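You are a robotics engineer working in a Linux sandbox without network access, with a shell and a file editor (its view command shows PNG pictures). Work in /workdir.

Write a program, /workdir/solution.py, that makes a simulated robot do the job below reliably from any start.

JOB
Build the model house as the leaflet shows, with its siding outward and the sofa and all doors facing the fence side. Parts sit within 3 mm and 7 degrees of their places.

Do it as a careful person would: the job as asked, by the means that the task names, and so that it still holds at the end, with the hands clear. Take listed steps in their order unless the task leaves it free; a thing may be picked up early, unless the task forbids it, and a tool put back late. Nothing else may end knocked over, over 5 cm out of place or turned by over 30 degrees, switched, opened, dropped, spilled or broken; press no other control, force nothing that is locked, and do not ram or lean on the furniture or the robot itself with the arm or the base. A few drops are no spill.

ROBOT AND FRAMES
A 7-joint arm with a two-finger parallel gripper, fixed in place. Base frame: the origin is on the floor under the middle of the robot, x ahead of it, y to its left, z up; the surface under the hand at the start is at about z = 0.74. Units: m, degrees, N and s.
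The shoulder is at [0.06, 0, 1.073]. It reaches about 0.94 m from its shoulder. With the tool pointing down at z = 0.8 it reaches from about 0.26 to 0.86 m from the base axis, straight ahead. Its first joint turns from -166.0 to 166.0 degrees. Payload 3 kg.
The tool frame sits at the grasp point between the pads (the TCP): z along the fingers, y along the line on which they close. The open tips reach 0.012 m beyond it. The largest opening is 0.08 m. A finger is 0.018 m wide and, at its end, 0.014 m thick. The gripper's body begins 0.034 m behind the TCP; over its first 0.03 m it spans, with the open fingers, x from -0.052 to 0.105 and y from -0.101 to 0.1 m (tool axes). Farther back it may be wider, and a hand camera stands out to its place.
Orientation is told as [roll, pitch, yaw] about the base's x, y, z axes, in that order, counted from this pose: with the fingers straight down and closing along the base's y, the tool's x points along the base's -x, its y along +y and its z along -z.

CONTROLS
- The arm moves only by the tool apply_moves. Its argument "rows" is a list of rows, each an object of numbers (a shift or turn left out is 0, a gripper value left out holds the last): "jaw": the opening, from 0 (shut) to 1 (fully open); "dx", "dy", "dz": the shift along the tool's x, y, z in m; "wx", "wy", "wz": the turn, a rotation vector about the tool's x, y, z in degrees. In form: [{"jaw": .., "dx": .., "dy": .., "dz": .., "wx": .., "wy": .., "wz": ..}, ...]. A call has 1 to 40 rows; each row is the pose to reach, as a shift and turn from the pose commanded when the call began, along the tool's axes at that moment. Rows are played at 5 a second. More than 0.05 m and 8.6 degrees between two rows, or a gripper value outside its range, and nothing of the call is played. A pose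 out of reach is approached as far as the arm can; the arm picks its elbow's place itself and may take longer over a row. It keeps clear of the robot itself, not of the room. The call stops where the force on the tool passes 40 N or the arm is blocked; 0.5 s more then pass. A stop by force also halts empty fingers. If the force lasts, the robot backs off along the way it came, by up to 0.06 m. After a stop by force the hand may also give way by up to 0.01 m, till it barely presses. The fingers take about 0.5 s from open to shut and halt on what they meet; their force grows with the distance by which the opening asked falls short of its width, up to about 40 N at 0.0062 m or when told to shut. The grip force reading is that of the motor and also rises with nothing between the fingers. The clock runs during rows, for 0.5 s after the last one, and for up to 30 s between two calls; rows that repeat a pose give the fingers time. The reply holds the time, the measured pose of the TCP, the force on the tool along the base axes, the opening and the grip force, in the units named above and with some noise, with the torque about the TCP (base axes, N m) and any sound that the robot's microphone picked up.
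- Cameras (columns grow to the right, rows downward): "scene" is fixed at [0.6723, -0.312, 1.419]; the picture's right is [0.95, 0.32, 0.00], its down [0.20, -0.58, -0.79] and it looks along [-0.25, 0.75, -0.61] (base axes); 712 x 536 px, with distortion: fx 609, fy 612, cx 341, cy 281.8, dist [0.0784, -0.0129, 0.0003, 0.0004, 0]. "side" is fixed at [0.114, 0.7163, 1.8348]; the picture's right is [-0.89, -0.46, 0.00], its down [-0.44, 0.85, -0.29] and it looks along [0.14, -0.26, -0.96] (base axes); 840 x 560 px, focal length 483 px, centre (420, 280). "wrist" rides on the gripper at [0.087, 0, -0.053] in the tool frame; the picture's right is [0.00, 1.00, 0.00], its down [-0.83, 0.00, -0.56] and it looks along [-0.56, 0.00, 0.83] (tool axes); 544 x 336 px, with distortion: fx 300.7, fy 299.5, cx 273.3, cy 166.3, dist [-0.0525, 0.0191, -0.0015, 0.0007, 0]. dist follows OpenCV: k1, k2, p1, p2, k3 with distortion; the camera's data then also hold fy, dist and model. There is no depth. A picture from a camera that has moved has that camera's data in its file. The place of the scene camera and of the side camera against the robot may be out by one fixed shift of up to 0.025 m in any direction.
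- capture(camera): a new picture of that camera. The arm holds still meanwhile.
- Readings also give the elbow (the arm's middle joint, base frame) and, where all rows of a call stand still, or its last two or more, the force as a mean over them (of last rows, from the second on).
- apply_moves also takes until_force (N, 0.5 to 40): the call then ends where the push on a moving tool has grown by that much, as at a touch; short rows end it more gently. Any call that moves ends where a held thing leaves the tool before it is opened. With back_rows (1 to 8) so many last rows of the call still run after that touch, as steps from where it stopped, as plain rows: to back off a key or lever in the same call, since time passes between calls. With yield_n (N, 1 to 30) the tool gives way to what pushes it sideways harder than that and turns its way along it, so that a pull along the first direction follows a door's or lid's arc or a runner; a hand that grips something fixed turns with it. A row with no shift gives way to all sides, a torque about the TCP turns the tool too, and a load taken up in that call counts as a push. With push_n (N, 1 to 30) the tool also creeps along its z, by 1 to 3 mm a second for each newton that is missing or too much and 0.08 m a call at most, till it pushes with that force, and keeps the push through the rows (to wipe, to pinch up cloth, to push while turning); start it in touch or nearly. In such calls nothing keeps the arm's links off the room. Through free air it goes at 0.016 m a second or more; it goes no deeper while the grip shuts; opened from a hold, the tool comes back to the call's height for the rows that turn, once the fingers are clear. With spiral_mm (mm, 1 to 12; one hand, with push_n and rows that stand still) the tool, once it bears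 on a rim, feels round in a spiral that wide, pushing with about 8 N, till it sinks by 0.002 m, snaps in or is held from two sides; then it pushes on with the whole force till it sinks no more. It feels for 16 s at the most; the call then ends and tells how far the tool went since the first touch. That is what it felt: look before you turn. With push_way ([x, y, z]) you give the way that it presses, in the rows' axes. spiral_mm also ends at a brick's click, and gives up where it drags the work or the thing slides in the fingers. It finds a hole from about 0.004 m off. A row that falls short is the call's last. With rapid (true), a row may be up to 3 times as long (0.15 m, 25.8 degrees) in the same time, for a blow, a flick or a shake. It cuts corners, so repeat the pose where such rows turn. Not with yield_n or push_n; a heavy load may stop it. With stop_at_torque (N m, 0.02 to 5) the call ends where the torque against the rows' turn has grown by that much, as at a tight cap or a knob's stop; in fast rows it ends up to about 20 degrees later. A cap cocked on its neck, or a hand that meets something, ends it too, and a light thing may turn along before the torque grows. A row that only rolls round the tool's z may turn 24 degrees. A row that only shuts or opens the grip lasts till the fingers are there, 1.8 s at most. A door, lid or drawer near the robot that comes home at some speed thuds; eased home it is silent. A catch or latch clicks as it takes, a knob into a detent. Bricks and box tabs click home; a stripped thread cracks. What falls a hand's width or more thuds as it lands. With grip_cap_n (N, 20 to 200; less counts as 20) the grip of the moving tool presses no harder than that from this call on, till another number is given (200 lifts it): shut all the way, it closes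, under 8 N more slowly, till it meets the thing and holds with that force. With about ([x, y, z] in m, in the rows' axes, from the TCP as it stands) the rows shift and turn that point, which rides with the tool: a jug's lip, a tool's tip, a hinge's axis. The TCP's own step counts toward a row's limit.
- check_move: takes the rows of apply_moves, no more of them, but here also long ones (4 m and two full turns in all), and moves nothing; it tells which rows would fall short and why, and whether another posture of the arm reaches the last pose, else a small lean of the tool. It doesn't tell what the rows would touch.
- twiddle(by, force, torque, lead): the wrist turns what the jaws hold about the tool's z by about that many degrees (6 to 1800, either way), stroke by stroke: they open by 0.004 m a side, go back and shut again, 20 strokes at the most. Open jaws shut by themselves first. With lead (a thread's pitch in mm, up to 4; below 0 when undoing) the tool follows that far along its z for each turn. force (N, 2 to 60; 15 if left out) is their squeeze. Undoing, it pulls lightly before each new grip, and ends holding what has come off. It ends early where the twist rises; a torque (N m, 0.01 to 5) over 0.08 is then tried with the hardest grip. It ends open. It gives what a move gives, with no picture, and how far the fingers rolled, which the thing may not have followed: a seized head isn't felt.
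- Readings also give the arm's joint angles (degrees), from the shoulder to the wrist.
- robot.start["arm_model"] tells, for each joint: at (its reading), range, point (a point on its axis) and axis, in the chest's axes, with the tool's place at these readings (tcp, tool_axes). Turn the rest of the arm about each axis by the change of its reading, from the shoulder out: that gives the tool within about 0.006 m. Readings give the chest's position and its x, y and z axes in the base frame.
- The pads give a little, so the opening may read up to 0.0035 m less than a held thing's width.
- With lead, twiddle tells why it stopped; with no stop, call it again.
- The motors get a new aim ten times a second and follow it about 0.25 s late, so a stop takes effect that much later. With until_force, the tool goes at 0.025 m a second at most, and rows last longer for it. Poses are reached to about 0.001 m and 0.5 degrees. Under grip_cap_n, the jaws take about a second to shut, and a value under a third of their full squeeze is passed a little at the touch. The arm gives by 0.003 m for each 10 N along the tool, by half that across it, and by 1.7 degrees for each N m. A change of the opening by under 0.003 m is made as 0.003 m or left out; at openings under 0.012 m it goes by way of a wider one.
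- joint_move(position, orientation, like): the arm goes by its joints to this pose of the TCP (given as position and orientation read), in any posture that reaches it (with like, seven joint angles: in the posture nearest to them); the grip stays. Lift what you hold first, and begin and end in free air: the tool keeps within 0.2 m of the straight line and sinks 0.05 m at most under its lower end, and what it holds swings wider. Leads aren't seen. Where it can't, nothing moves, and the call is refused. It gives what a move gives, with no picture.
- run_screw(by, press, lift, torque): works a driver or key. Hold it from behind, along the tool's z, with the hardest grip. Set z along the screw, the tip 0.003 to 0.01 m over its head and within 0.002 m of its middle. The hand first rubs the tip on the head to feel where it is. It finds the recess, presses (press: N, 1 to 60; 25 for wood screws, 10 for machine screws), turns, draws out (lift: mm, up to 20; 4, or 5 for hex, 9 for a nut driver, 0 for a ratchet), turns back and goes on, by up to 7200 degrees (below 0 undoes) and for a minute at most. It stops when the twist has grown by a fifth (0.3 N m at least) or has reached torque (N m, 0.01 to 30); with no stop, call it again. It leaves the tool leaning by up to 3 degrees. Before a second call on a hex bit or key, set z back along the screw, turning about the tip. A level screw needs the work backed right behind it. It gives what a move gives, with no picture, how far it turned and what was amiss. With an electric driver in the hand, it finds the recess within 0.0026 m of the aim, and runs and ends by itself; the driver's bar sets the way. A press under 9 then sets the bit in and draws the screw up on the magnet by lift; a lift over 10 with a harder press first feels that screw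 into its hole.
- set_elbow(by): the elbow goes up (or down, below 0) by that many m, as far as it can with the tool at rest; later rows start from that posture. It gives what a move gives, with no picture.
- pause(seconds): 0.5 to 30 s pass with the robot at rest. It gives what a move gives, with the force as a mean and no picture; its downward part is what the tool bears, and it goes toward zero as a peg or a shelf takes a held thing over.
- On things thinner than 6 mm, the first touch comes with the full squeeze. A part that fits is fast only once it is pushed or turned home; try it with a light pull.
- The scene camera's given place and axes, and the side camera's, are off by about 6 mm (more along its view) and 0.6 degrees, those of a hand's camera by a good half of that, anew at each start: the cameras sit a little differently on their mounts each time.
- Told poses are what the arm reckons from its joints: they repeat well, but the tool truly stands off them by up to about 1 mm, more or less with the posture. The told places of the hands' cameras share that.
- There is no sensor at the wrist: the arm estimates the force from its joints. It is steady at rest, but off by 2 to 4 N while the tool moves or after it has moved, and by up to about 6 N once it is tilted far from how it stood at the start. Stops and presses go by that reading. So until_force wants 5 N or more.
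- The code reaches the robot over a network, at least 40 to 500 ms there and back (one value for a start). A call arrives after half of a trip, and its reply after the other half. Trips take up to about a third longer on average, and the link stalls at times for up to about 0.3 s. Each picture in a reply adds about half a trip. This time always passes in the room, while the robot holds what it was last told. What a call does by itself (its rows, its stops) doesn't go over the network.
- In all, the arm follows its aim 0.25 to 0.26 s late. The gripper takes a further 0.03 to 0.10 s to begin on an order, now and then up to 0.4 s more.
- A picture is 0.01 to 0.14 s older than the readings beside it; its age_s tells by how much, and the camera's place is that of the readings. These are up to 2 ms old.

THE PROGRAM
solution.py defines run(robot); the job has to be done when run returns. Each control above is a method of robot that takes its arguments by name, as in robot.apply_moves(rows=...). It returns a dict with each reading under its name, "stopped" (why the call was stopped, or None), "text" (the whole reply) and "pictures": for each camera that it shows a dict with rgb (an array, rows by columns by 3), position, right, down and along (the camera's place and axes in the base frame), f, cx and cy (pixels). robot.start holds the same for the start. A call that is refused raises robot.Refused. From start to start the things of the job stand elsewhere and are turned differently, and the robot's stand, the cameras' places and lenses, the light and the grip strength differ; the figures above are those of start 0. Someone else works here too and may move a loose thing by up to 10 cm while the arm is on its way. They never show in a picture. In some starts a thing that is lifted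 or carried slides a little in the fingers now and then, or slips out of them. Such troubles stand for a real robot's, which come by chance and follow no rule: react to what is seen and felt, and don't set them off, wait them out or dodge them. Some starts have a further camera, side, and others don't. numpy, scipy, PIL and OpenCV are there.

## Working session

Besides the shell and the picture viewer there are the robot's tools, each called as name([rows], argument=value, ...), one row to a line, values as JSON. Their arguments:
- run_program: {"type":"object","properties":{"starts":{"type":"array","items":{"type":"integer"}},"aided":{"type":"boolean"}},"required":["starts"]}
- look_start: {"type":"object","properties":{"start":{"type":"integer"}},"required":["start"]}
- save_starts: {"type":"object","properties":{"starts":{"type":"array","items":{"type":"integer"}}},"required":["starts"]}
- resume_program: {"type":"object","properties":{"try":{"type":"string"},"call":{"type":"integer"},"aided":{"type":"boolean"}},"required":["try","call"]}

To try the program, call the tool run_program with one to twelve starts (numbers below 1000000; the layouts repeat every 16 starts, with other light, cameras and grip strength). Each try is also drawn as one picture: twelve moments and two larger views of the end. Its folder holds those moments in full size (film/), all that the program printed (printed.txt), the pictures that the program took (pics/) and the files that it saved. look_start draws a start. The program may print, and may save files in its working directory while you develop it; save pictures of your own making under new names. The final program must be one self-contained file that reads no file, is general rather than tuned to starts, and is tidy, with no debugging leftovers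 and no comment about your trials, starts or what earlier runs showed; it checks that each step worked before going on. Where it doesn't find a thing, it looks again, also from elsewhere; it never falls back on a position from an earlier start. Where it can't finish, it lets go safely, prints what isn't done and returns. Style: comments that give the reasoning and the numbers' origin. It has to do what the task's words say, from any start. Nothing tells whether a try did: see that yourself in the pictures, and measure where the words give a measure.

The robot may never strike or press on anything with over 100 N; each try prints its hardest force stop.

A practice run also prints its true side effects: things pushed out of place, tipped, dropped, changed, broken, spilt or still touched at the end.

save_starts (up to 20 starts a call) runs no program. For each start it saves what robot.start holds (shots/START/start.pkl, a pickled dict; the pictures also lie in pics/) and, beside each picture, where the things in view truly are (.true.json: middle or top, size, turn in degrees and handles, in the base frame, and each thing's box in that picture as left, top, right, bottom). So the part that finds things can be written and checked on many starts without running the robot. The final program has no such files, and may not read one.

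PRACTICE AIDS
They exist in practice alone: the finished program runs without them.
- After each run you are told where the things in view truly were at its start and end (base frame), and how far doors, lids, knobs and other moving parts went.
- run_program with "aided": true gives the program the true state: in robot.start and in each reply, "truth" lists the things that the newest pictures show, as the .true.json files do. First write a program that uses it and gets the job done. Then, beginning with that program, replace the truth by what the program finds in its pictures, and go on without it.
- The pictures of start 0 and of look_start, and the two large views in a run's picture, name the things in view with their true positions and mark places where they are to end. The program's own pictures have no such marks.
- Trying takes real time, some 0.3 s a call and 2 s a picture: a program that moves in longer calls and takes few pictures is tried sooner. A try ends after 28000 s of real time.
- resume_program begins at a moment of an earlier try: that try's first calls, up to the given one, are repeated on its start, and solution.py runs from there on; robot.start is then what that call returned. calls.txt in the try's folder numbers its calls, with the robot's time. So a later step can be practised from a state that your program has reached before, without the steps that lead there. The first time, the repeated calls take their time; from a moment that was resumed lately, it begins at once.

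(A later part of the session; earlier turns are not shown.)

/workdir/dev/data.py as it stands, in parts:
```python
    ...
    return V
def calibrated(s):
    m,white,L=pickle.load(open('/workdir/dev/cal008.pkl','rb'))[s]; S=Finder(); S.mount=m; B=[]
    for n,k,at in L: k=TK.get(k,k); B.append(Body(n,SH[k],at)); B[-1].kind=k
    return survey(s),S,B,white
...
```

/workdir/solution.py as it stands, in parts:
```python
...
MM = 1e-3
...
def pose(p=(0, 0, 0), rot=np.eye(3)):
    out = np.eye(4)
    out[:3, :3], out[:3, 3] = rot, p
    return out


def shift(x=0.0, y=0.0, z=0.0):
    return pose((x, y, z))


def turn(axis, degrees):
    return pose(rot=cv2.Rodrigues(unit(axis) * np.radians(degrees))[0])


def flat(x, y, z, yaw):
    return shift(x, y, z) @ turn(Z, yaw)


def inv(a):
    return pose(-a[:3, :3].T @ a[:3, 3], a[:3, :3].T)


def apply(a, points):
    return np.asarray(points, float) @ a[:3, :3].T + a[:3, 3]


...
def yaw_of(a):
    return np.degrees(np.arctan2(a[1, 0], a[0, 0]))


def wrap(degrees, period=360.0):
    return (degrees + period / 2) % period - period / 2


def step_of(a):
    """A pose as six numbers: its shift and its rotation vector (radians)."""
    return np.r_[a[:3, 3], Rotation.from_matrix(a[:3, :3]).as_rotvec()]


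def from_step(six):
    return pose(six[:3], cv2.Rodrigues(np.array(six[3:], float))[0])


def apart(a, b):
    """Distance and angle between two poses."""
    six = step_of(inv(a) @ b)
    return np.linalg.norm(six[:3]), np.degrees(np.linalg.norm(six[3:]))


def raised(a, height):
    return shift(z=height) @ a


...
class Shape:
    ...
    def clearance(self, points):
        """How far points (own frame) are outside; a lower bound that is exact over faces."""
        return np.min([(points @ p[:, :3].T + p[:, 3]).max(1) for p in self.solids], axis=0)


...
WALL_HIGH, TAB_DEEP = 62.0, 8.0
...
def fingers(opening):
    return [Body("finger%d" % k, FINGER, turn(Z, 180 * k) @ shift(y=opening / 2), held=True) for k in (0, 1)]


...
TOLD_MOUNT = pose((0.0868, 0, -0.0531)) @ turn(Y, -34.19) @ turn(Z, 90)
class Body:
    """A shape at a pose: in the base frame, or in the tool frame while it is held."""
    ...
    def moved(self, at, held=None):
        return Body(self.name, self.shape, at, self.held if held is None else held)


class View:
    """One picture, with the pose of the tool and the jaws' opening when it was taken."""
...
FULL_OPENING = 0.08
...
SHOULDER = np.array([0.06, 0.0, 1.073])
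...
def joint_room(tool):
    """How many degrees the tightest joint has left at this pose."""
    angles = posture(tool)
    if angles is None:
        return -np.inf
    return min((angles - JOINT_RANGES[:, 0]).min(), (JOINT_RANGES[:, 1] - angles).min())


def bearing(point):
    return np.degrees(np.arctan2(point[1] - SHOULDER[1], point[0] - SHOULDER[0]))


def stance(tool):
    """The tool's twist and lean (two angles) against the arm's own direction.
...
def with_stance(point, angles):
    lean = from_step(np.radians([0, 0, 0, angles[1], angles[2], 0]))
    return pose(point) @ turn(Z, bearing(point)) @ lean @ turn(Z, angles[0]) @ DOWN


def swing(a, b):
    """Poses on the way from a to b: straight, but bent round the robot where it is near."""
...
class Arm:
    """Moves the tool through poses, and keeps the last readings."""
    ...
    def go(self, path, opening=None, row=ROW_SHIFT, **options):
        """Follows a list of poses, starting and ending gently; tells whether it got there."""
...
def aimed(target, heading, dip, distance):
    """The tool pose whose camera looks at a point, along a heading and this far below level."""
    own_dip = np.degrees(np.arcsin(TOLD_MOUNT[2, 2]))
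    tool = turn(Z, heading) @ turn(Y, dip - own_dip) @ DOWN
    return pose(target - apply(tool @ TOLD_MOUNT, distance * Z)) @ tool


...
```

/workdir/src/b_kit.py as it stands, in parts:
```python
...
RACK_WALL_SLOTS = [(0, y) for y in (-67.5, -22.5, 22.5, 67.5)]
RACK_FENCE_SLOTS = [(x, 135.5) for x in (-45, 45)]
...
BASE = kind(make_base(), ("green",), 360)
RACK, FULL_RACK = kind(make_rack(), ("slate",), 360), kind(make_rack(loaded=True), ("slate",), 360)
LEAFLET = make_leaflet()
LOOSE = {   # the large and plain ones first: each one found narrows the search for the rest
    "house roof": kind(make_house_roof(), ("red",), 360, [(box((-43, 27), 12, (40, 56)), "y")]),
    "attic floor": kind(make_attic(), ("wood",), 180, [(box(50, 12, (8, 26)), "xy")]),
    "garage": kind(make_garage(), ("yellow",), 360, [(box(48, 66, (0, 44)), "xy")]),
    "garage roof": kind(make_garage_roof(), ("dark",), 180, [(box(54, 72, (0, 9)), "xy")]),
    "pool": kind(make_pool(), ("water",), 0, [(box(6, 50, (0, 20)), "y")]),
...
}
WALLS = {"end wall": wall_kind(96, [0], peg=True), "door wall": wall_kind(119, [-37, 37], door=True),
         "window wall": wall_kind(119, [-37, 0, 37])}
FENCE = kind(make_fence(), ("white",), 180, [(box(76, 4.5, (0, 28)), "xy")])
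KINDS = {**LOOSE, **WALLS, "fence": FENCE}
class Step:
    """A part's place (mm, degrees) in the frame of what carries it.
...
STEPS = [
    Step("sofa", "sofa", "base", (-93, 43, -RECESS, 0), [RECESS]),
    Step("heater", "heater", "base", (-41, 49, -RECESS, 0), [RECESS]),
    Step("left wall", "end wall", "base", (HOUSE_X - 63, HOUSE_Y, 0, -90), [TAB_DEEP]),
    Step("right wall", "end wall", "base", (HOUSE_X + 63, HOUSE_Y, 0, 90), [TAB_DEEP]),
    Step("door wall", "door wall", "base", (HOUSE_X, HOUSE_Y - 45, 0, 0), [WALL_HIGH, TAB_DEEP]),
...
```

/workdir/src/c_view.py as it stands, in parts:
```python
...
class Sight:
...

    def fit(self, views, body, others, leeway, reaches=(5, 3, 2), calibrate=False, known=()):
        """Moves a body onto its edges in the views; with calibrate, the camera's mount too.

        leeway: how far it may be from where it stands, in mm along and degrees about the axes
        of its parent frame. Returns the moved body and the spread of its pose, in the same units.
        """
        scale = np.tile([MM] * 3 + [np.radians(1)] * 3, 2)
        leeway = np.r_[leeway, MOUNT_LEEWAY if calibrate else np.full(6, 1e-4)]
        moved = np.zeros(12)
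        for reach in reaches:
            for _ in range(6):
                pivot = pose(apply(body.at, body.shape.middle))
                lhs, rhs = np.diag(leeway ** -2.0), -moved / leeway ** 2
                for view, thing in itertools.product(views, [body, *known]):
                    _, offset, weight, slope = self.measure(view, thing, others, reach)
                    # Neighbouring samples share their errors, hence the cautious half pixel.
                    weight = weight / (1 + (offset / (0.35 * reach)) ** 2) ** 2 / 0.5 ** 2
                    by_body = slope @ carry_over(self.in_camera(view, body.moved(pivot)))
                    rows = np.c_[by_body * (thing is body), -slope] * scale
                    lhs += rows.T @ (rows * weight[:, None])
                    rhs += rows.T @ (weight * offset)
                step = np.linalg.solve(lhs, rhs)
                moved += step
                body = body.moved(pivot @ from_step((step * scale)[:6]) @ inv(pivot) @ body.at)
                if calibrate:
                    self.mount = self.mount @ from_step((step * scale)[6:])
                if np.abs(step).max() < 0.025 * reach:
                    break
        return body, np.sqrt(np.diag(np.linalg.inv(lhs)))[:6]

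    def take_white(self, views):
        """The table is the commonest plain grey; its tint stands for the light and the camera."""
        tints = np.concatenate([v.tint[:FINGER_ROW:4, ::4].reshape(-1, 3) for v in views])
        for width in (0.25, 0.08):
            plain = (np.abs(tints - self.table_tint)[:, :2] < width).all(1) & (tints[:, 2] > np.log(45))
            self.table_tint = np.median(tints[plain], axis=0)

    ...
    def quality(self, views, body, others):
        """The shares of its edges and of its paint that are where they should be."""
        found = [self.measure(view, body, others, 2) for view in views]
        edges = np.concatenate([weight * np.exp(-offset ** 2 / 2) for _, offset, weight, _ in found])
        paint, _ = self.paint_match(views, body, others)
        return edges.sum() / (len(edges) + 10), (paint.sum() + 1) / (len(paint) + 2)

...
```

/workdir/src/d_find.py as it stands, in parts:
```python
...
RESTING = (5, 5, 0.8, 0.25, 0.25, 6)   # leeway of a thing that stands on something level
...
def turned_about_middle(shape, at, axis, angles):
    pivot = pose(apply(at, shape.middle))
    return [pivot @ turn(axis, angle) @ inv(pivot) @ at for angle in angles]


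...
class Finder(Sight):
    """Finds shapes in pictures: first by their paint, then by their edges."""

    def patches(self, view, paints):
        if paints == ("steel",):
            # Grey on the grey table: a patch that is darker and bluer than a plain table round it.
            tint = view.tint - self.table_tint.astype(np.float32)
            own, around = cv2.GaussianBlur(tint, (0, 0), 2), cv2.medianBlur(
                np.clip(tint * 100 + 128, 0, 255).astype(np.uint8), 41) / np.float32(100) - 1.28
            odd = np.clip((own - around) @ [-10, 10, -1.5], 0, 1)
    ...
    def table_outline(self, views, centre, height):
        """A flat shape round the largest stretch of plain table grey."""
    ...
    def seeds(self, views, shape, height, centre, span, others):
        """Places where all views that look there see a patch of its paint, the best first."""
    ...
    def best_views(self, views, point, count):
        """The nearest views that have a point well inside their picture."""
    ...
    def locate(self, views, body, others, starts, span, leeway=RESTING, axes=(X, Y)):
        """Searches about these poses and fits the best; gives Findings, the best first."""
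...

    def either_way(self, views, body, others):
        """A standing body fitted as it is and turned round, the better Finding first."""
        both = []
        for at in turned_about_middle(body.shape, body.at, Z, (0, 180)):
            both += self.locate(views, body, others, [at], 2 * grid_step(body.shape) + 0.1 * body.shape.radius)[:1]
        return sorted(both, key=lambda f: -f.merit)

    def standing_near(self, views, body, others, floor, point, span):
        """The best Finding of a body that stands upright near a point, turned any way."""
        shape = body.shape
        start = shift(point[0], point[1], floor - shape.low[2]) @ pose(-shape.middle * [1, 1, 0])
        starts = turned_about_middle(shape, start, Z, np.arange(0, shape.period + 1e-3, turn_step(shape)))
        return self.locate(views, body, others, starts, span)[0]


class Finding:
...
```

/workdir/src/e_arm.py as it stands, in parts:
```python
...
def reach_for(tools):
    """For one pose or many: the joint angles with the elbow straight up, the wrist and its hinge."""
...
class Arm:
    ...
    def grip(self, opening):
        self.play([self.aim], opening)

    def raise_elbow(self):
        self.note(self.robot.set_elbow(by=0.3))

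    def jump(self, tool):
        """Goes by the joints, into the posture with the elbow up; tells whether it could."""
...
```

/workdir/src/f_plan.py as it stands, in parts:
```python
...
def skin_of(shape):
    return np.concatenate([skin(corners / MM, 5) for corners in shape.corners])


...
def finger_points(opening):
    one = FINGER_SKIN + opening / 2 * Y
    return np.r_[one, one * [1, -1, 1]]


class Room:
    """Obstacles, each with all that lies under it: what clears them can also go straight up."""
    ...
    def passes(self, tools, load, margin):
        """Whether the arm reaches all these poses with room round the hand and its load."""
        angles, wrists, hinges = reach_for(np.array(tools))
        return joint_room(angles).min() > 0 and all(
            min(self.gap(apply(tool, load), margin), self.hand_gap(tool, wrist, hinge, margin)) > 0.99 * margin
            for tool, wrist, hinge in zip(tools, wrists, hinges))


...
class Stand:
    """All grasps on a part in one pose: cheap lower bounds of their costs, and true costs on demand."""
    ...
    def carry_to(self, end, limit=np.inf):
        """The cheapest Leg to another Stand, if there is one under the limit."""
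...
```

```bash
cd /workdir && python - <<'E'
p='src/d_find.py'; s=open(p).read()
s=s.replace('''        for at in turned_about_middle(body.shape, body.at, Z, (0, 180)):''','''        for at in (body.at, body.at @ turn(Z, 180)):''')
open(p,'w').write(s)
E
cat > src/g_move.py <<'E'
# ---------------------------------------------------------------- moving among the things

TABLE = 0.74          # roughly; it is measured on the base
CLEAR = 0.02          # kept round the hand and its load on the way
TALLEST = {"thing": 0.30, "part": 0.09, "loose part": 0.06}   # leaflet, wall in the rack, roof


class Trouble(Exception):
    """A step went wrong; the next try starts from what is seen then."""


class Mover:
    """Knows what lies where, and moves the hand among it."""

    def __init__(self, robot):
        self.arm, self.sight = Arm(robot), Finder()
        self.things, self.carriers = {}, {}
        self.table = TABLE
        self.unknown = TALLEST["thing"]   # up to this height something unknown may stand anywhere
        self.held = None

    def put(self, body, carrier=None):
        self.things[body.name], self.carriers[body.name] = body, carrier

    def follow(self, body):
        """Takes a new pose of a known thing; what it carries moves along."""
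        move = body.at @ inv(self.things[body.name].at)
        self.things[body.name] = body
        for rider in list(self.things.values()):
            if self.carriers[rider.name] == body.name:
                self.follow(rider.moved(move @ rider.at))

    def others(self, name=None):
        """All that may hide the named thing."""
        return [b for b in [*self.things.values(), self.held] if b and b.name != name]

    def room(self, without=None, unknown=0.0):
        return Room([b for b in self.things.values() if b.name != without], self.table + unknown)

    def load(self, opening):
        points = finger_points(max(opening or 0, self.arm.width))
        return np.r_[points, apply(self.held.at, skin_of(self.held.shape))] if self.held else points

    def way_to(self, target, opening=None):
        """Up, across and down, no higher than the things in between require; None if there is none."""
        room, load, start = self.room(unknown=self.unknown), self.load(opening), self.arm.aim
        for level in np.arange(min(start[2, 3], target[2, 3]), self.table + 0.45, 0.015):
            path = swing(*(raised(p, max(0, level - p[2, 3])) for p in (start, target)))
            if room.passes(path, load, CLEAR):
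                return [*path, target]
        return None

    def travel(self, target, opening=None):
        path = self.way_to(target, opening)
        if not (path and self.arm.go(path, opening)):
            self.go_round(target, opening)
        if abs(self.arm.joints[2]) > 10:
            self.arm.raise_elbow()

    def go_round(self, target, opening):
        """Where the straight way fails, the arm goes by its joints, high above everything."""
        high = self.table + TALLEST["thing"] + 0.1
        above = [with_stance(np.r_[(SHOULDER + (p[:3, 3] - SHOULDER) * min(1, 0.6 / np.linalg.norm(p[:3, 3] - SHOULDER)))[:2], high],
                             stance(p) * [1, 0, 0]) for p in (self.arm.aim, target)]
        self.arm.go(self.way_to(above[0]) or [raised(self.arm.aim, high - self.arm.aim[2, 3])])
        path = self.arm.jump(above[1]) and self.way_to(target, opening)
        if not (path and self.arm.go(path, opening)):
            raise Trouble("the arm can't get there")

    def look_at(self, target, distance, dip, headings):
        """A picture of a point, from the first of these headings that the arm has room for."""
        room, load = self.room(unknown=self.unknown), self.load(FULL_OPENING)
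        for farther, steeper in ((0, 0), (0, 8), (0, -8), (0.04, 0), (0.04, 16), (0.04, -16), (0.1, 0), (0.1, 25), (0.1, -25)):
            for heading in headings:
                tool = aimed(target, heading, dip + steeper, distance + farther)
                if joint_room(reach_for(tool)[0]) > 8 and room.passes([tool], load, CLEAR):
                    self.travel(tool, None if self.held else FULL_OPENING)
                    return self.arm.look()
        return None

    def settle(self, target):
        """Comes down onto a pose and returns the aim that it took.

        The joints stick by up to 1 mm, but alike on a like approach: so the miss is taken off the
        aim and the approach made again.
        """
        aim, points = target, self.load(None)[::20]
        for _ in range(4):
            if not (self.arm.go([raised(aim, 0.012)]) and self.arm.go([aim], row=0.004, until_force=12)):
                raise Trouble("something is in the way")
            if np.abs(apply(self.arm.at, points) - apply(target, points))[:, :2].max() < 0.3 * MM:
                break
            aim = target @ inv(self.arm.at) @ aim
        return self.arm.aim
E
cat > src/h_survey.py <<'E'
# ---------------------------------------------------------------- the survey

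LIKELY, SURE = 1.0, 1.35   # of a Finding's merit: edges and paint each count up to 1
LEAD = 0.1                 # what one way round must have over the other to be believed


def lawn_in(picture):
    """Roughly where a fixed camera sees the most grass green within reach, or None."""
    view = View(picture)
    red, green, blue = cv2.split(view.smooth)
    rows, columns = np.nonzero((green > 1.18 * red) & (green > 1.35 * blue) & (green > 25))
    rays = np.c_[(np.c_[columns, rows] - view.centre) / view.focal, np.ones(len(rows))] @ view.told[:3, :3].T
    points = view.told[:3, 3] + rays * (TABLE - view.told[2, 3]) / rays[:, 2:]
    points = points[np.linalg.norm(points - SHOULDER, axis=1) < 0.94]
    if len(points) < 200:
        return None
    points = points[np.linalg.norm(points - np.median(points, axis=0), axis=1) < 1.1 * BASE.radius]
    return np.percentile(points, [3, 97], axis=0).mean(0) if len(points) else None


class Surveyor(Mover):
    """Finds the things on the table with the hand camera."""

    def survey(self):
        self.views, self.outline = [], None
        self.find_base()
        self.find_leaflet()
        self.unknown = TALLEST["part"]
        self.scan(0)
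        self.calibrate()
        self.find_rack()
        for name, shape in LOOSE.items():
            self.put(self.find(name, shape))
        self.unknown = TALLEST["loose part"]

    def add_view(self, target, distance, dip, headings):
        view = self.look_at(np.array(target), distance, dip, headings)
        self.views += [view] if view else []
        return [view] if view else []

    def find_base(self):
        hints = [lawn_in(picture) for name, picture in self.arm.robot.start["pictures"].items() if name != "wrist"]
        ahead = bearing(self.arm.at[:3, 3])
        sweep = [apply(flat(*SHOULDER[:2], TABLE, ahead + a), 0.52 * X) for a in (0, 35, -35, 70, -70)]
        for point in [h for h in hints if h is not None] + sweep:
            for aside in (25, -25):
                self.add_view(point, 0.43, 64, [bearing(point) + aside, bearing(point)])
            self.sight.take_white(self.views)
            found = self.candidates(self.views, "base", BASE, point, 0.35)
            if found and found[0].paint > 0.5:
                body, _ = self.sight.fit(self.views, found[0].body, [], (10, 10, 10, 1, 1, 3), (12, 8, 5, 3))
                return self.put(body)
        raise Trouble("the base wasn't found")

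    def find_leaflet(self):
        """It stands behind the base and faces the robot; the hand has to keep off it."""
        base = self.things["base"]
        away = base.at @ turn(Z, 0 if base.at[:2, 1] @ base.at[:2, 3] > 0 else 180)
        body, behind = Body("leaflet", LEAFLET, away), apply(away, (0, 0.22, 0.04))
        for aside in (0, 20, -20):
            starts = [away @ flat(0, 0.2, BASE.low[2], a) for a in range(-33, 34, 3)]
            found = self.sight.locate(self.sight.best_views(self.views, behind, 4), body, [base], starts, 0.15,
                                      (5, 5, 5, 1, 1, 3))[0]
            if found.merit > LIKELY:
                return self.put(found.body)
            self.add_view(behind, 0.5, 50, [bearing(behind) + aside])
        raise Trouble("the leaflet wasn't found")

    def scan(self, aside):
        """Two rows of pictures along the table, which the leaflet stands square to."""
        square = flat(*self.things["base"].at[:2, 3], self.table, yaw_of(self.things["leaflet"].at))
        heading = yaw_of(square) + 90 + aside
        near = [(x, -0.22, 0.35, 80) for x in (-0.33, -0.11, 0.11, 0.33, 0.5)]
        far = [(x, y, 0.38, 62) for x, y in ((0.5, 0.1), (0.3, 0.1), (-0.35, 0))]
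        for x, y, distance, dip in near + far:
            point = apply(square, (x, y, 0))
            self.add_view(point, distance, dip, [heading, bearing(point)])
        self.sight.take_white(self.views)

    def calibrate(self):
        """The base seen with the hand turned all round tells where the camera really sits."""
        middle = self.things["base"].at[:3, 3]
        for aside, dip in ((150, 72), (75, 56), (-80, 56)):
            self.add_view(middle, 0.3, dip, bearing(middle) + aside * np.array([1, 0.85, 0.7]))
        base, _ = self.sight.fit(self.views, self.things["base"], self.others("base"), (10, 10, 10, 0.3, 0.3, 3),
                                 (12, 8, 5, 3, 2), calibrate=True)
        base, _ = self.sight.fit(self.views, base, self.others("base"), (2, 2, 2, 0.2, 0.2, 1), (4, 2),
                                 calibrate=True, known=fingers(FULL_OPENING))
        if self.sight.quality(self.views, base, self.others("base"))[0] < 0.5:
            raise Trouble("the camera couldn't be calibrated")
        self.table = base.at[2, 3] + BASE.low[2]
        self.put(self.standing(base))
        self.put(self.sight.fit(self.views, self.standing(self.things["leaflet"]), self.others("leaflet"),
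                                RESTING, (8, 5, 3))[0])
        self.outline = self.sight.table_outline(self.views, middle, self.table)

    def standing(self, body):
        """The body set level on the table."""
        return body.moved(flat(*body.at[:2, 3], self.table - body.shape.low[2], yaw_of(body.at)))

    def candidates(self, views, name, shape, centre, span):
        """Findings of a shape standing on the table at the likeliest patches of paint, the best first."""
        others, room, found = self.others(name), self.room(name, -1), []
        height = self.table + min(0.6 * (shape.high - shape.low)[2], 0.025)
        feet = self.sight.seeds(views, shape, height, centre, span, others) * [1, 1, 0] + self.table * Z
        if self.outline:
            feet = feet[self.outline.clearance(feet - 0.01 * Z) < 5 * MM]
        for foot in [f for f in feet if room.gap(f[None], 5 * MM) > 4 * MM][:6]:
            near = self.sight.best_views(views, foot, 3)
            if near and not (found and found[-1].merit > SURE):
                found.append(self.sight.standing_near(near, Body(name, shape, np.eye(4)), others, self.table,
                                                      foot, 0.01 + 0.5 * shape.radius))
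        return sorted(found, key=lambda f: -f.merit)

    def confirm(self, views, finding):
        """Looks closer, and at its front or back, unless a Finding is plain; gives a body or None."""
        name, shape, close = finding.body.name, finding.body.shape, []
        for look in range(3):
            middle = apply(finding.body.at, shape.middle)
            seen, lead = close + self.sight.best_views(views, middle, 2 if close else 3), np.inf
            if close:
                finding = self.sight.standing_near(seen, finding.body, self.others(name), self.table, middle,
                                                   0.005 + 0.2 * shape.radius)
            if shape.period == 360:
                finding, rival = self.sight.either_way(seen, finding.body, self.others(name))
                lead = finding.merit - rival.merit
            if close and finding.merit < LIKELY:
                return None
            if (finding.merit > SURE or close) and lead > LEAD / (1 + len(close)):
                return finding.body
            if look < 2:
                faces = yaw_of(finding.body.at) + np.array([90, -90, 60, -60, 120, -120])
                headings = faces if shape.period == 360 else bearing(middle) + np.array([0, 45, -45, 90])
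                headings = sorted(headings, key=lambda h: abs(wrap(h - bearing(middle) - 30)))
                self.put(finding.body)
                close += self.add_view(middle, 0.19 + shape.radius, 50, np.roll(headings, -3 * look))
                del self.things[name]
        return None

    def find(self, name, shape):
        """Looks for a thing in the pictures so far, then in new ones from other sides."""
        for aside in (30, -30, None):
            found = self.candidates(self.views, name, shape, self.things["base"].at[:2, 3], 0.75)
            for finding in [f for f in found if f.merit > 0.8 * LIKELY][:3]:
                body = self.confirm(self.views, finding)
                if body:
                    return body
            if aside:
                self.scan(aside)
        raise Trouble(f"the {name} wasn't found")

    def find_rack(self):
        """Finds the rack, then tells which wall stands in which slot, and which way round."""
        rack = Body("rack", RACK, self.find("rack", FULL_RACK).at)
        self.put(rack)
        for k, (x, y) in enumerate(RACK_FENCE_SLOTS):
            self.put(Body(f"fence {k + 1}", FENCE, rack.at @ shift(x * MM, y * MM)), "rack")
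        slots = [rack.at @ shift(x * MM, y * MM) for x, y in RACK_WALL_SLOTS]
        unnamed = [Body(f"wall {k}", WALLS["end wall"], at) for k, at in enumerate(slots)]
        wanted = [step.shape for step in STEPS if step.shape in WALLS.values()]
        views, middle = [], apply(rack.at, 0.03 * Z)
        for heading in sorted(yaw_of(rack.at) + np.array([90, -90]), key=lambda h: abs(wrap(h - bearing(middle)))):
            views += self.add_view(middle, 0.28, 58, heading + np.array([0, 15, -15, 30, -30]))
            found = [{(shape, way): self.sight.locate(views, Body(wall.name, shape, wall.at @ turn(Z, way)),
                                                      self.others() + unnamed, [wall.at @ turn(Z, way)], 4 * MM)[0]
                      for shape in WALLS.values() for way in (0, 180)} for wall in unnamed]
            orders = [[max((f[shape, 0], f[shape, 180]), key=lambda w: w.merit) for f, shape in zip(found, order)]
                      for order in set(itertools.permutations(wanted))]
            best, rival = sorted(orders, key=lambda order: -sum(w.merit for w in order))[:2]
            if min(w.merit for w in best) > LIKELY and sum(w.merit - r.merit for w, r in zip(best, rival)) > LEAD:
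                for k, wall in enumerate(best):
                    self.put(Body(f"wall {k + 1}", wall.body.shape, wall.body.at), "rack")
                return
        raise Trouble("the walls in the rack couldn't be told apart")
E
cat > src/i_build.py <<'E'
# ---------------------------------------------------------------- building

# Leeways for a fit, in mm along and degrees about the axes of the base frame or, in hand, of the tool.
LEVEL = (3, 3, 0.6, 0.1, 0.1, 1)
IN_HAND = (0.5, 0.15, 0.5, 0.3, 0.5, 0.3)
SLIPPED = (4, 0.15, 4, 0.3, 6, 0.3)
SEATED = (1, 1, 1.5, 1, 1, 2)
HOVER = 3 * MM
PUSH = 10   # N: well over the force reading's error, far under what could harm a part


class Place:
    """Where a part is to go, in the frame of what carries it; entries as in Step."""

    def __init__(self, carrier, place, entries):
        self.carrier, self.place, self.entries = carrier, place, entries


class Builder(Surveyor):
    """Takes the parts to their places."""

    def build(self):
        self.built = {"base": "base"}   # the name of the thing that each finished step used
        for step in STEPS:
            for _ in range(6):
                try:
                    self.do(step)
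                    break
                except Trouble as trouble:
                    print(f"{step.name}: {trouble}")
                    self.recover()
            else:
                raise Trouble(f"the {step.name} couldn't be built in")

    def recover(self):
        if self.held:
            raise Trouble("still holding")
        self.arm.go([raised(self.arm.aim, STANDOFF)])

    def goal(self, place):
        return self.things[place.carrier].at @ place.place

    def do(self, step):
        home = Place(self.built[step.carrier], step.place, step.entries)
        parts = [b for b in self.things.values() if b.shape is step.shape and b.name not in self.built.values()]
        place = None
        while place is not home:
            routes = [route for route in (self.route(self.things[part.name], home) for part in parts) if route]
            if not routes:
                raise Trouble("there is no way to take it to its place")
            _, leg, place = min(routes, key=lambda route: route[0])
            self.take(leg)
            self.set_down(leg, place)
        self.built[step.name] = leg.start.name

    def parks(self, part):
        """Places where a part can be set down, to be taken another way."""
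        if part.shape is FENCE:
            return [Place("rack", shift(x * MM, y * MM), [TAB_DEEP * MM]) for x, y in RACK_WALL_SLOTS[1:3]]
        return []

    def route(self, part, home):
        """The cheapest way home as (cost, first Leg, where that ends), or None."""
        room = self.room(part.name)
        start, end = Stand(part, room), Stand(part.moved(self.goal(home)), room)
        leg = start.carry_to(end)
        best = leg and (leg.cost, leg, home)
        for place in self.parks(part) if not best or best[0] > 4 else ():
            if apart(self.goal(place), part.at)[0] > 0.01:
                park, limit = Stand(part.moved(self.goal(place)), room), (best[0] if best else np.inf) - 1.5
                second = park.carry_to(end, limit)
                first = second and start.carry_to(park, limit - second.cost)
                if first:
                    best = first.cost + second.cost + 1.5, first, place
        return best

    def see_carrier(self, views, name):
        """Measures anew what stands on the table under the named thing."""
        while self.carriers[name]:
            name = self.carriers[name]
        body, _ = self.sight.fit(views, self.standing(self.things[name]), self.others(name), LEVEL, (5, 3, 2))
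        self.follow(body)
        return Finding(body, *self.sight.quality(views, body, self.others(name)))

    def see_part(self, views, part):
        """A Finding of a part about where it was."""
        near = turned_about_middle(part.shape, part.at, Z, (-8, -4, 0, 4, 8) if part.shape.period else [0])
        return self.sight.locate(views, part, self.others(part.name), near, 8 * MM)[0]

    def take(self, leg):
        name, like, grasp = leg.start.name, leg.take.like, leg.grasp
        self.travel(raised(leg.start.at @ like @ grasp.tool, STANDOFF), leg.take.opening)
        views = [self.arm.look()]
        if self.carriers[name]:
            self.see_carrier(views, name)
            part, _ = self.sight.fit(views, self.things[name], self.others(name), (2, 2, 0.5, 1, 1, 1), (6, 4, 2))
            found = Finding(part, *self.sight.quality(views, part, self.others(name)))
        else:
            found = self.see_part(views, self.things[name])
        if found.merit < LIKELY:
            raise Trouble("it isn't where it was")
        self.follow(found.body)
        tool = found.body.at @ like @ grasp.tool
        above = min(STANDOFF, (apply(found.body.at, found.body.shape.hull)[:, 2].max() - tool[2, 3]) + 0.02)
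        aim = self.settle(raised(tool, above))
        if not self.arm.go([raised(aim, -above)], row=0.005, until_force=PUSH):
            raise Trouble("the fingers met something")
        # Closing centres the part between the pads and squares it; along the pads it stays put.
        off = step_of(inv(self.arm.at) @ tool) * [1, 0, 1, 0, 1, 0]
        self.arm.grip(0)
        if not -4.5 * MM < self.arm.width - grasp.width < 1.5 * MM:
            self.arm.grip(leg.take.opening)
            raise Trouble("the jaws didn't close on it")
        self.held = Body(name, found.body.shape, from_step(off) @ inv(grasp.tool), held=True)
        del self.things[name]
        self.arm.go([raised(self.arm.aim, 0.015)], row=0.006)
        self.arm.go([raised(self.arm.aim, 0.03)])

    def see_held(self, view):
        held, others = self.held, self.others(self.held.name)
        near, _ = self.sight.fit([view], held, others, IN_HAND, (3, 2))
        stayed = Finding(near, *self.sight.quality([view], near, others))
        starts = [turn(Y, a) @ held.at for a in np.arange(-24, 25, 3)]
        slid = self.sight.locate([view], held, others, starts, 12 * MM, SLIPPED, (X, Z))[0]
        return stayed, slid

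    def set_down(self, leg, place):
        def tool_at(height):
            return raised(self.goal(place) @ leg.leave.like @ inv(held.at), height)

        held = self.held
        self.travel(tool_at(place.entries[0] + 0.035))
        views = []
        for height in (None, place.entries[0] + 2 * HOVER):
            if height:
                self.arm.go([tool_at(height)], row=0.02)
            views.append(self.arm.look())
            self.see_carrier(views, place.carrier)
            stayed, slid = self.see_held(views[-1])
            held = slid.body if slid.merit > stayed.merit + 0.15 else stayed.body
        self.held = held
        for attempt, (dx, dy) in enumerate([(0, 0), (0, 0), (1, 0), (-1, 0), (0, 1), (0, -1)]):
            nudge = pose(self.goal(place)[:3, :3] @ (dx, dy, 0) * MM)
            for entry, below in zip(place.entries, [*(np.array(place.entries[1:]) + 0.018), -3 * MM]):
                aim = self.settle(nudge @ tool_at(entry + HOVER))
                self.arm.go([raised(aim, below - entry - HOVER)], row=0.004, until_force=PUSH)
                height = self.arm.at[2, 3] - tool_at(0)[2, 3]
                if height > max(below, 0) + 2 * MM:
                    break
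            else:
                break
            view = self.arm.look()
            self.arm.go([raised(self.arm.at, 0.008)])
        else:
            raise Trouble("it doesn't go in")
        self.put(Body(held.name, held.shape, self.goal(place)), place.carrier)
        self.held = None
        self.arm.aim = self.arm.aim
        self.arm.grip(leg.leave.opening)
        self.arm.go([raised(self.arm.aim, 0.02)], row=0.008)
        self.arm.go([raised(self.arm.aim, STANDOFF - 0.02)])
        self.check_placed(held.name, place)

    def check_placed(self, name, place):
        views = [self.arm.look()]
        self.see_carrier(views, name)
        part, _ = self.sight.fit(views, self.things[name], self.others(name), SEATED, (5, 3, 2))
        found = Finding(part, *self.sight.quality(views, part, self.others(name)))
        return found


def run(robot):
    builder = Builder(robot)
    try:
        builder.survey()
        builder.build()
    except Trouble as trouble:
        print(f"Not finished: {trouble}.")
E
cat > dev/x_log.py <<'E'
# ---- development logging
import pickle, time, traceback, os
_LOG = []
_S = {'n': 0, 't': 0, 'truth': None}
def L(*a):
    with open('log.txt', 'a') as f: print('[%d %.0fs cpu%.0f]' % (_S['n'], _S['t'], time.process_time()), *a, file=f)
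def fmt(a):
    s = step_of(a); return ' '.join('%.1f' % v for v in np.r_[s[:3] * 1000, np.degrees(s[3:])])
class _R:
    def __init__(s, r): s.r = r; s.start = r.start; s.Refused = r.Refused
    def __getattr__(s, k):
        f = getattr(s.r, k)
        def g(**kw):
            _S['n'] += 1
            try: rep = f(**kw)
            except s.r.Refused as e: L('REFUSED', k, e); raise
            if rep.get('t'): _S['t'] = rep['t']
            if k == 'capture':
                _S['truth'] = rep.get('truth'); _S['pic'] = _S['n']
            else:
                extra = {a: b for a, b in kw.items() if a != 'rows'}
                txt = rep['text']; snd = [l for l in txt.split('\n') if 'sound' in l.lower() or 'heard' in l.lower()]
                if k != 'apply_moves' or rep['stopped'] or snd or 'short' in txt:
                    L('  call', k, extra if k != 'joint_move' else '', 'stopped:', rep['stopped'], snd, 'F', rep.get('ft_force'), 'w', rep.get('grip_width'), 'j', rep.get('joint angles'), txt[:200] if 'short' in txt else '')
                with open('calls.log', 'a') as fh: print(_S['n'], k, extra, len(kw.get('rows', [])), rep['position'], rep['orientation'], rep['ft_force'], rep['grip_width'], rep['joint angles'], rep['stopped'], file=fh)
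            return rep
        return g
def _wrap(cls, name, before=None, after=None):
    f = getattr(cls, name)
    def g(self, *a, **k):
        c = before(self, *a, **k) if before else None
        r = f(self, *a, **k)
        if after: after(self, r, c, *a, **k)
        return r
    setattr(cls, name, g)
def _F(f): return 'e%.2f p%.2f' % (f.edges, f.paint)
_SHAPES = {**KINDS, 'base': BASE, 'rack': RACK, 'full rack': FULL_RACK, 'leaflet': LEAFLET}
def _sn(sh): return [k for k, v in _SHAPES.items() if v is sh][0]
def _dump(b, tag):
    enc = lambda x: x and (x.name, _sn(x.shape), x.at, x.held)
    os.makedirs('st', exist_ok=True)
    pickle.dump(dict(things=[enc(x) for x in b.things.values()], carriers=dict(b.carriers), held=enc(b.held), mount=b.sight.mount, white=b.sight.table_tint,
        table=b.table, built=dict(getattr(b, 'built', {})), width=b.arm.width, aim=b.arm.aim, at=b.arm.at, truth=_S['truth'], pic=_S.get('pic'),
        outline=b.outline.corners[0] if getattr(b, 'outline', None) else None), open('st/%03d_%s.pkl' % (_S['n'], tag), 'wb'))
def _vs_truth(body):
    best = None
    for t in _S['truth'] or []:
        if not isinstance(t, dict) or 'centre' not in t: continue
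        c = apply(body.at, body.shape.hull); c = (c.min(0) + c.max(0)) / 2 if 0 else apply(body.at, body.shape.middle); d = c - t['centre']
        if abs(max(t['size']) - (body.shape.high - body.shape.low).max()) < 0.004 and (best is None or np.linalg.norm(d) < np.linalg.norm(best[0])): best = d, wrap(yaw_of(body.at) - t['yaw'], min(body.shape.period, 180) or 1e-9), t.get('tilt')
    return 'vs truth %s yaw %.1f tilt %s' % (np.round(best[0] * 1000, 1), best[1], best[2]) if best else ''
exec(open('/workdir/dev/hooks.py').read()) if 0 else None
#HOOKS
_run = run
def run(robot):
    try: _run(_R(robot))
    except Exception: L(traceback.format_exc()); print(traceback.format_exc()[-600:])
    L('END')
E
cat > dev/hooks.py <<'E'
_wrap(Surveyor, 'candidates', after=lambda s, r, c, v, name, *a: L('cand', name, [_F(f) for f in r]))
_wrap(Finder, 'either_way', after=lambda s, r, c, v, b, *a: L('  either', b.name, len(v), [_F(f) for f in r]))
_wrap(Surveyor, 'confirm', after=lambda s, r, c, v, f: L('  confirm', f.body.name, r is not None))
_wrap(Surveyor, 'calibrate', after=lambda s, r, c: L('calibrated', fmt(inv(TOLD_MOUNT) @ s.sight.mount), 'table %.4f' % s.table, _vs_truth(s.things['base'])))
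_wrap(Surveyor, 'survey', after=lambda s, r, c: (L('surveyed', [(b.name, _sn(b.shape), round(wrap(yaw_of(b.at) - yaw_of(s.things['rack'].at)))) for b in s.things.values() if 'wall' in b.name]), _dump(s, 'survey')))
_wrap(Mover, 'go_round', before=lambda s, *a: L('GO ROUND'))
def _leg(s, leg):
    g = leg.grasp; T = [b.at @ h.like @ g.tool for b, h in ((leg.start, leg.take), (leg.end, leg.leave))]
    L('TAKE', leg.start.name, 'c%.1f w%.0f at %s lean %.0f/%.0f j7 %.0f/%.0f' % (leg.cost, g.width / MM, np.round(g.tool[:3, 3] / MM), *[np.degrees(np.arccos(-t[2, 2] * 0.99999)) for t in T], *[reach_for(t)[0][6] for t in T]))
_wrap(Builder, 'take', before=_leg, after=lambda s, r, c, leg: L('  taken w %.1f off %s' % (s.arm.width / MM, fmt(s.held.at @ leg.grasp.tool))))
_wrap(Builder, 'do', before=lambda s, step: _dump(s, 'do_' + step.name.replace(' ', '_')))
_wrap(Builder, 'see_part', after=lambda s, r, c, v, p: (L('  see_part', _F(r), fmt(inv(p.at) @ r.body.at), _vs_truth(r.body)), _dump(s, 'part')))
_wrap(Builder, 'see_carrier', before=lambda s, v, n: dict(s.things), after=lambda s, r, c, v, n: L('  see_carrier', r.body.name, _F(r), fmt(inv(c[r.body.name].at) @ r.body.at)))
_wrap(Builder, 'see_held', after=lambda s, r, c, v: (L('  see_held', _F(r[0]), fmt(r[0].body.at @ inv(s.held.at)), '| slid', _F(r[1]), fmt(r[1].body.at @ inv(s.held.at))), _dump(s, 'held')))
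_wrap(Builder, 'check_placed', before=lambda s, n, p: None, after=lambda s, r, c, n, p: (L('  PLACED', n, _F(r), fmt(inv(s.things[n].at) @ r.body.at), _vs_truth(r.body)), _dump(s, 'placed')))
_wrap(Mover, 'settle', before=lambda s, t: _S['n'], after=lambda s, r, c, t: L('  settle calls', _S['n'] - c, 'miss', fmt(inv(t) @ s.arm.at)))
def _after_go(s, r, c, path, opening=None, row=0, **o):
    if o.get('until_force') == PUSH: L('  push end-aim %s F %s' % (np.round((s.at[:3, 3] - path[-1][:3, 3]) * 1000, 1), s.force))
_wrap(Arm, 'go', after=_after_go)
E
cat > dev/build.py <<'E'
"""build.py [final] [extra dev modules]: concatenates src modules (+ logging unless final) into solution.py"""
import sys,os,glob
parts=[open(f).read().strip('\n') for f in sorted(glob.glob('/workdir/src/*.py'))]
args=sys.argv[1:]
if 'final' not in args:
    parts.append(open('/workdir/dev/x_log.py').read().replace('#HOOKS',open('/workdir/dev/hooks.py').read()))
    parts+=[open(f'/workdir/dev/{m}.py').read() for m in args]
open('/workdir/solution.py','w').write('\n\n\n'.join(parts)+'\n')
compile(open('/workdir/solution.py').read(),'solution.py','exec')
E
sed -i "/exec(open('\/workdir\/dev\/hooks.py')/d" dev/x_log.py; python dev/build.py && python -c "import solution"
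```

```text
(no output)
```

run_program(starts=[4], aided=true)

```text
start 4: the program ran to its end; ended at 215 s after 132 calls; force stops 0; side effects: house sofa is still touched; picture: runs/009_start4/film.png
truly, at the start (base frame, m): garden base middle [0.369, 0.486, 0.75], turned -44.0 degrees; end wall middle [0.055, 0.634, 0.789], turned -27.0 degrees; end wall middle [0.075, 0.674, 0.789], turned -27.0 degrees; window wall middle [0.096, 0.714, 0.785], turned -27.0 degrees; door wall middle [0.034, 0.594, 0.785], turned -27.0 degrees; fence panel middle [0.087, 0.795, 0.768], turned -27.0 degrees; fence panel middle [0.167, 0.754, 0.768], turned -27.0 degrees; model sofa middle [0.112, 0.46, 0.753], turned -50.0 degrees; model water heater middle [0.422, 0.088, 0.763], turned -48.0 degrees; attic floor middle [0.608, 0.306, 0.753], turned -34.0 degrees; house roof middle [0.496, 0.221, 0.768], turned -46.0 degrees; chimney middle [0.384, 0.273, 0.761], turned 85.0 degrees; model garage middle [0.612, 0.035, 0.762], turned -11.0 degrees; garage roof middle [0.386, 0.188, 0.748], turned 47.0 degrees; model pool middle [0.276, 0.328, 0.75], turned -35.0 degrees; model doghouse middle [0.591, 0.14, 0.755], turned -119.0 degrees
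truly, at the end (base frame, m): garden base middle [0.369, 0.486, 0.75], turned -44.0 degrees; end wall middle [0.055, 0.634, 0.789], turned -27.0 degrees; end wall middle [0.075, 0.674, 0.789], turned -27.0 degrees; window wall middle [0.096, 0.714, 0.785], turned -27.0 degrees; door wall middle [0.034, 0.594, 0.785], turned -27.0 degrees; fence panel middle [0.087, 0.795, 0.768], turned -27.0 degrees; fence panel middle [0.167, 0.754, 0.768], turned -27.0 degrees; model sofa middle [0.329, 0.581, 0.781], turned -44.0 degrees; model water heater middle [0.422, 0.088, 0.763], turned -48.0 degrees; attic floor middle [0.608, 0.306, 0.753], turned -34.0 degrees; house roof middle [0.496, 0.221, 0.768], turned -46.0 degrees; chimney middle [0.384, 0.273, 0.761], turned 85.0 degrees; model garage middle [0.612, 0.035, 0.762], turned -11.0 degrees; garage roof middle [0.386, 0.188, 0.748], turned 47.0 degrees; model pool middle [0.276, 0.328, 0.75], turned -35.0 degrees; model doghouse middle [0.591, 0.14, 0.755], turned -119.0 degrees
sofa: it doesn't go in
Not finished: still holding.
```

```bash
cd /workdir; cat runs/009_start4/log.txt | cut -c1-220
```

```text
[4 6s cpu5] cand base ['e0.82 p0.93']
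[6 14s cpu6]   call set_elbow {'by': 0.3} stopped: None [] F [-0.3, -0.7, 1.3] w 0.0801 j [80.0, 15.9, 14.1, 107.4, 14.2, 74.1, 42.0] 
[13 21s cpu6]   call set_elbow {'by': 0.3} stopped: None [] F [-0.1, 0.1, 0.7] w 0.0801 j [42.0, -7.0, -22.8, 134.7, -13.7, 74.2, -19.8] 
[16 24s cpu6]   call set_elbow {'by': 0.3} stopped: None [] F [-0.4, 1.3, 0.0] w 0.0801 j [31.9, 10.7, -29.8, 115.8, -11.9, 72.8, -39.4] 
[19 27s cpu6]   call set_elbow {'by': 0.3} stopped: None [] F [-1.9, -0.4, 0.5] w 0.0801 j [30.1, 32.7, -22.4, 82.2, 8.6, 72.3, -38.8] 
[22 30s cpu6]   call set_elbow {'by': 0.3} stopped: None [] F [0.3, 0.9, -0.1] w 0.0801 j [47.2, 15.9, -20.3, 106.2, 3.9, 64.7, -21.0] 
[31 48s cpu8] calibrated 1.7 -0.7 -4.2 -0.2 0.0 0.0 table 0.7421 vs truth [-0.7  1.3  2.1] yaw -0.2 tilt 0
[31 48s cpu15] cand rack ['e0.74 p0.77', 'e0.28 p0.17']
[31 48s cpu15]   either rack 3 ['e0.74 p0.77', 'e0.71 p0.76']
[33 61s cpu15]   call set_elbow {'by': 0.3} stopped: None [] F [-0.7, 0.5, -1.3] w 0.0801 j [75.2, 2.8, 11.9, 127.2, 0.1, 44.0, -5.9] 
[34 61s cpu18]   either rack 3 ['e0.72 p0.79', 'e0.73 p0.74']
[36 66s cpu18]   call set_elbow {'by': 0.3} stopped: None [] F [-0.8, 0.5, -1.3] w 0.0801 j [75.2, 2.8, 11.9, 127.2, 0.1, 44.0, -5.9] 
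[37 66s cpu22]   either rack 4 ['e0.72 p0.80', 'e0.74 p0.73']
[37 66s cpu22]   confirm rack True
[39 72s cpu29] cand house roof ['e0.80 p0.83']
[39 72s cpu30]   either house roof 3 ['e0.84 p0.83', 'e0.77 p0.83']
[41 84s cpu30]   call set_elbow {'by': 0.3} stopped: None [] F [-1.6, 1.0, 0.7] w 0.0801 j [46.7, -16.9, -26.2, 157.8, -9.2, 32.4, -16.2] 
[42 84s cpu33]   either house roof 3 ['e0.84 p0.80', 'e0.77 p0.80']
[42 84s cpu33]   confirm house roof True
[42 84s cpu36] cand attic floor ['e0.69 p0.84']
[42 84s cpu36]   confirm attic floor True
[42 84s cpu40] cand garage ['e0.70 p0.81']
[42 84s cpu40]   either garage 3 ['e0.69 p0.81', 'e0.68 p0.81']
[44 97s cpu40]   call set_elbow {'by': 0.3} stopped: None [] F [-3.2, 1.6, 0.1] w 0.0801 j [41.2, 12.0, -42.0, 136.3, 23.2, 33.1, -68.5] 
[45 97s cpu42]   either garage 3 ['e0.75 p0.79', 'e0.73 p0.60']
[45 97s cpu42]   confirm garage True
[45 97s cpu45] cand garage roof ['e0.62 p0.83']
[45 97s cpu45]   confirm garage roof True
[45 97s cpu45] cand pool ['e0.73 p0.82']
[45 97s cpu45]   confirm pool True
[45 97s cpu49] cand sofa ['e0.72 p0.73']
[45 97s cpu49]   either sofa 3 ['e0.71 p0.73', 'e0.45 p0.72']
[45 97s cpu49]   confirm sofa True
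[45 97s cpu52] cand doghouse ['e0.77 p0.70']
[45 97s cpu52]   either doghouse 3 ['e0.77 p0.70', 'e0.78 p0.53']
[45 97s cpu52]   confirm doghouse True
[45 97s cpu53] cand chimney ['e0.72 p0.80']
[45 97s cpu53]   confirm chimney True
[45 97s cpu55] cand heater ['e0.51 p0.77', 'e0.51 p0.56', 'e0.10 p0.65', 'e0.13 p0.46', 'e0.18 p0.24', 'e0.06 p0.29']
[47 116s cpu55]   call set_elbow {'by': 0.3} stopped: None [] F [-0.5, -0.5, 0.0] w 0.0801 j [42.0, -9.2, -38.5, 160.0, -0.1, 28.2, -100.0] 
[48 116s cpu55]   confirm heater True
[48 116s cpu55] surveyed [('wall 1', 'door wall', 0), ('wall 2', 'end wall', 0), ('wall 3', 'end wall', 0), ('wall 4', 'window wall', 0)]
[48 116s cpu57] TAKE sofa c1.2 w44 at [ 0.  0. 21.] lean 1/0 j7 46/19
[50 121s cpu57]   see_part e0.82 p0.62 0.4 -0.3 -1.4 0.1 -0.1 -0.4 vs truth [0.2 1.6 1.5] yaw -0.6 tilt 0
[58 131s cpu57]   settle calls 8 miss 0.7 -0.1 -0.1 0.2 -0.3 -0.0
[59 133s cpu57]   push end-aim [ 0.6  0.2 -0.2] F [-1.4  0.   0.5]
[62 137s cpu57]   taken w 43.8 off -0.1 0.0 -0.4 -0.0 0.3 -0.0
[64 140s cpu57]   see_carrier base e0.94 p0.81 0.2 -0.0 0.4 -0.1 -0.0 -0.0
[64 140s cpu58]   see_held e0.60 p0.51 -3.6 0.1 1.3 -0.2 1.3 -0.0 | slid e0.79 p0.50 -1.0 -0.0 -0.9 0.0 0.3 0.0
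[66 142s cpu58]   see_carrier base e0.94 p0.86 0.0 -0.0 -0.0 -0.0 -0.0 0.0
[66 142s cpu58]   see_held e0.66 p0.60 -3.2 -0.2 1.1 -0.1 2.2 -0.0 | slid e0.83 p0.59 -0.4 0.0 -1.3 -0.1 0.4 -0.0
[74 152s cpu58]   settle calls 8 miss 0.2 -0.7 0.7 -0.1 0.3 0.1
[75 153s cpu58]   call apply_moves {'until_force': 10} stopped: stopped in row 5: the force on the tool changed by as much as was asked; the commanded pose now lies on the row's line, as far along as the tool got [] F [-
[75 153s cpu58]   push end-aim [0.7 0.6 7.2] F [-2.3 -0.2  2.5]
[85 164s cpu58]   settle calls 8 miss 0.3 0.3 0.2 0.2 -0.3 0.1
[86 166s cpu58]   call apply_moves {'until_force': 10} stopped: stopped in row 5: the force on the tool changed by as much as was asked; the commanded pose now lies on the row's line, as far along as the tool got [] F [-
[86 166s cpu58]   push end-aim [-0.8 -0.2  7.9] F [-2.3  1.   1.3]
[96 176s cpu58]   settle calls 8 miss -0.8 0.0 -0.4 -0.2 0.0 -0.1
[97 178s cpu58]   call apply_moves {'until_force': 10} stopped: stopped in row 5: the force on the tool changed by as much as was asked; the commanded pose now lies on the row's line, as far along as the tool got [] F [-
[97 178s cpu58]   push end-aim [ 0.3 -0.2  6.5] F [-2.1  0.2  1.3]
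[107 188s cpu58]   settle calls 8 miss 0.1 0.4 -0.3 0.3 -0.2 -0.1
[108 190s cpu58]   call apply_moves {'until_force': 10} stopped: stopped in row 5: the force on the tool changed by as much as was asked; the commanded pose now lies on the row's line, as far along as the tool got [] F [
[108 190s cpu58]   push end-aim [-0.  -0.1  7.7] F [-1.4  0.9  0.3]
[118 200s cpu59]   settle calls 8 miss 0.3 -0.3 -0.4 0.1 -0.1 -0.2
[119 202s cpu59]   call apply_moves {'until_force': 10} stopped: stopped in row 5: the force on the tool changed by as much as was asked; the commanded pose now lies on the row's line, as far along as the tool got [] F [
[119 202s cpu59]   push end-aim [-0.1  0.7  7.3] F [-1.4  1.1  2. ]
[129 212s cpu59]   settle calls 8 miss -0.2 0.3 -0.0 0.2 0.0 -0.0
[130 214s cpu59]   call apply_moves {'until_force': 10} stopped: stopped in row 5: the force on the tool changed by as much as was asked; the commanded pose now lies on the row's line, as far along as the tool got [] F [
[130 214s cpu59]   push end-aim [-0.7  0.4  7.7] F [-1.8  0.3 -0.5]
[132 215s cpu59] END
```

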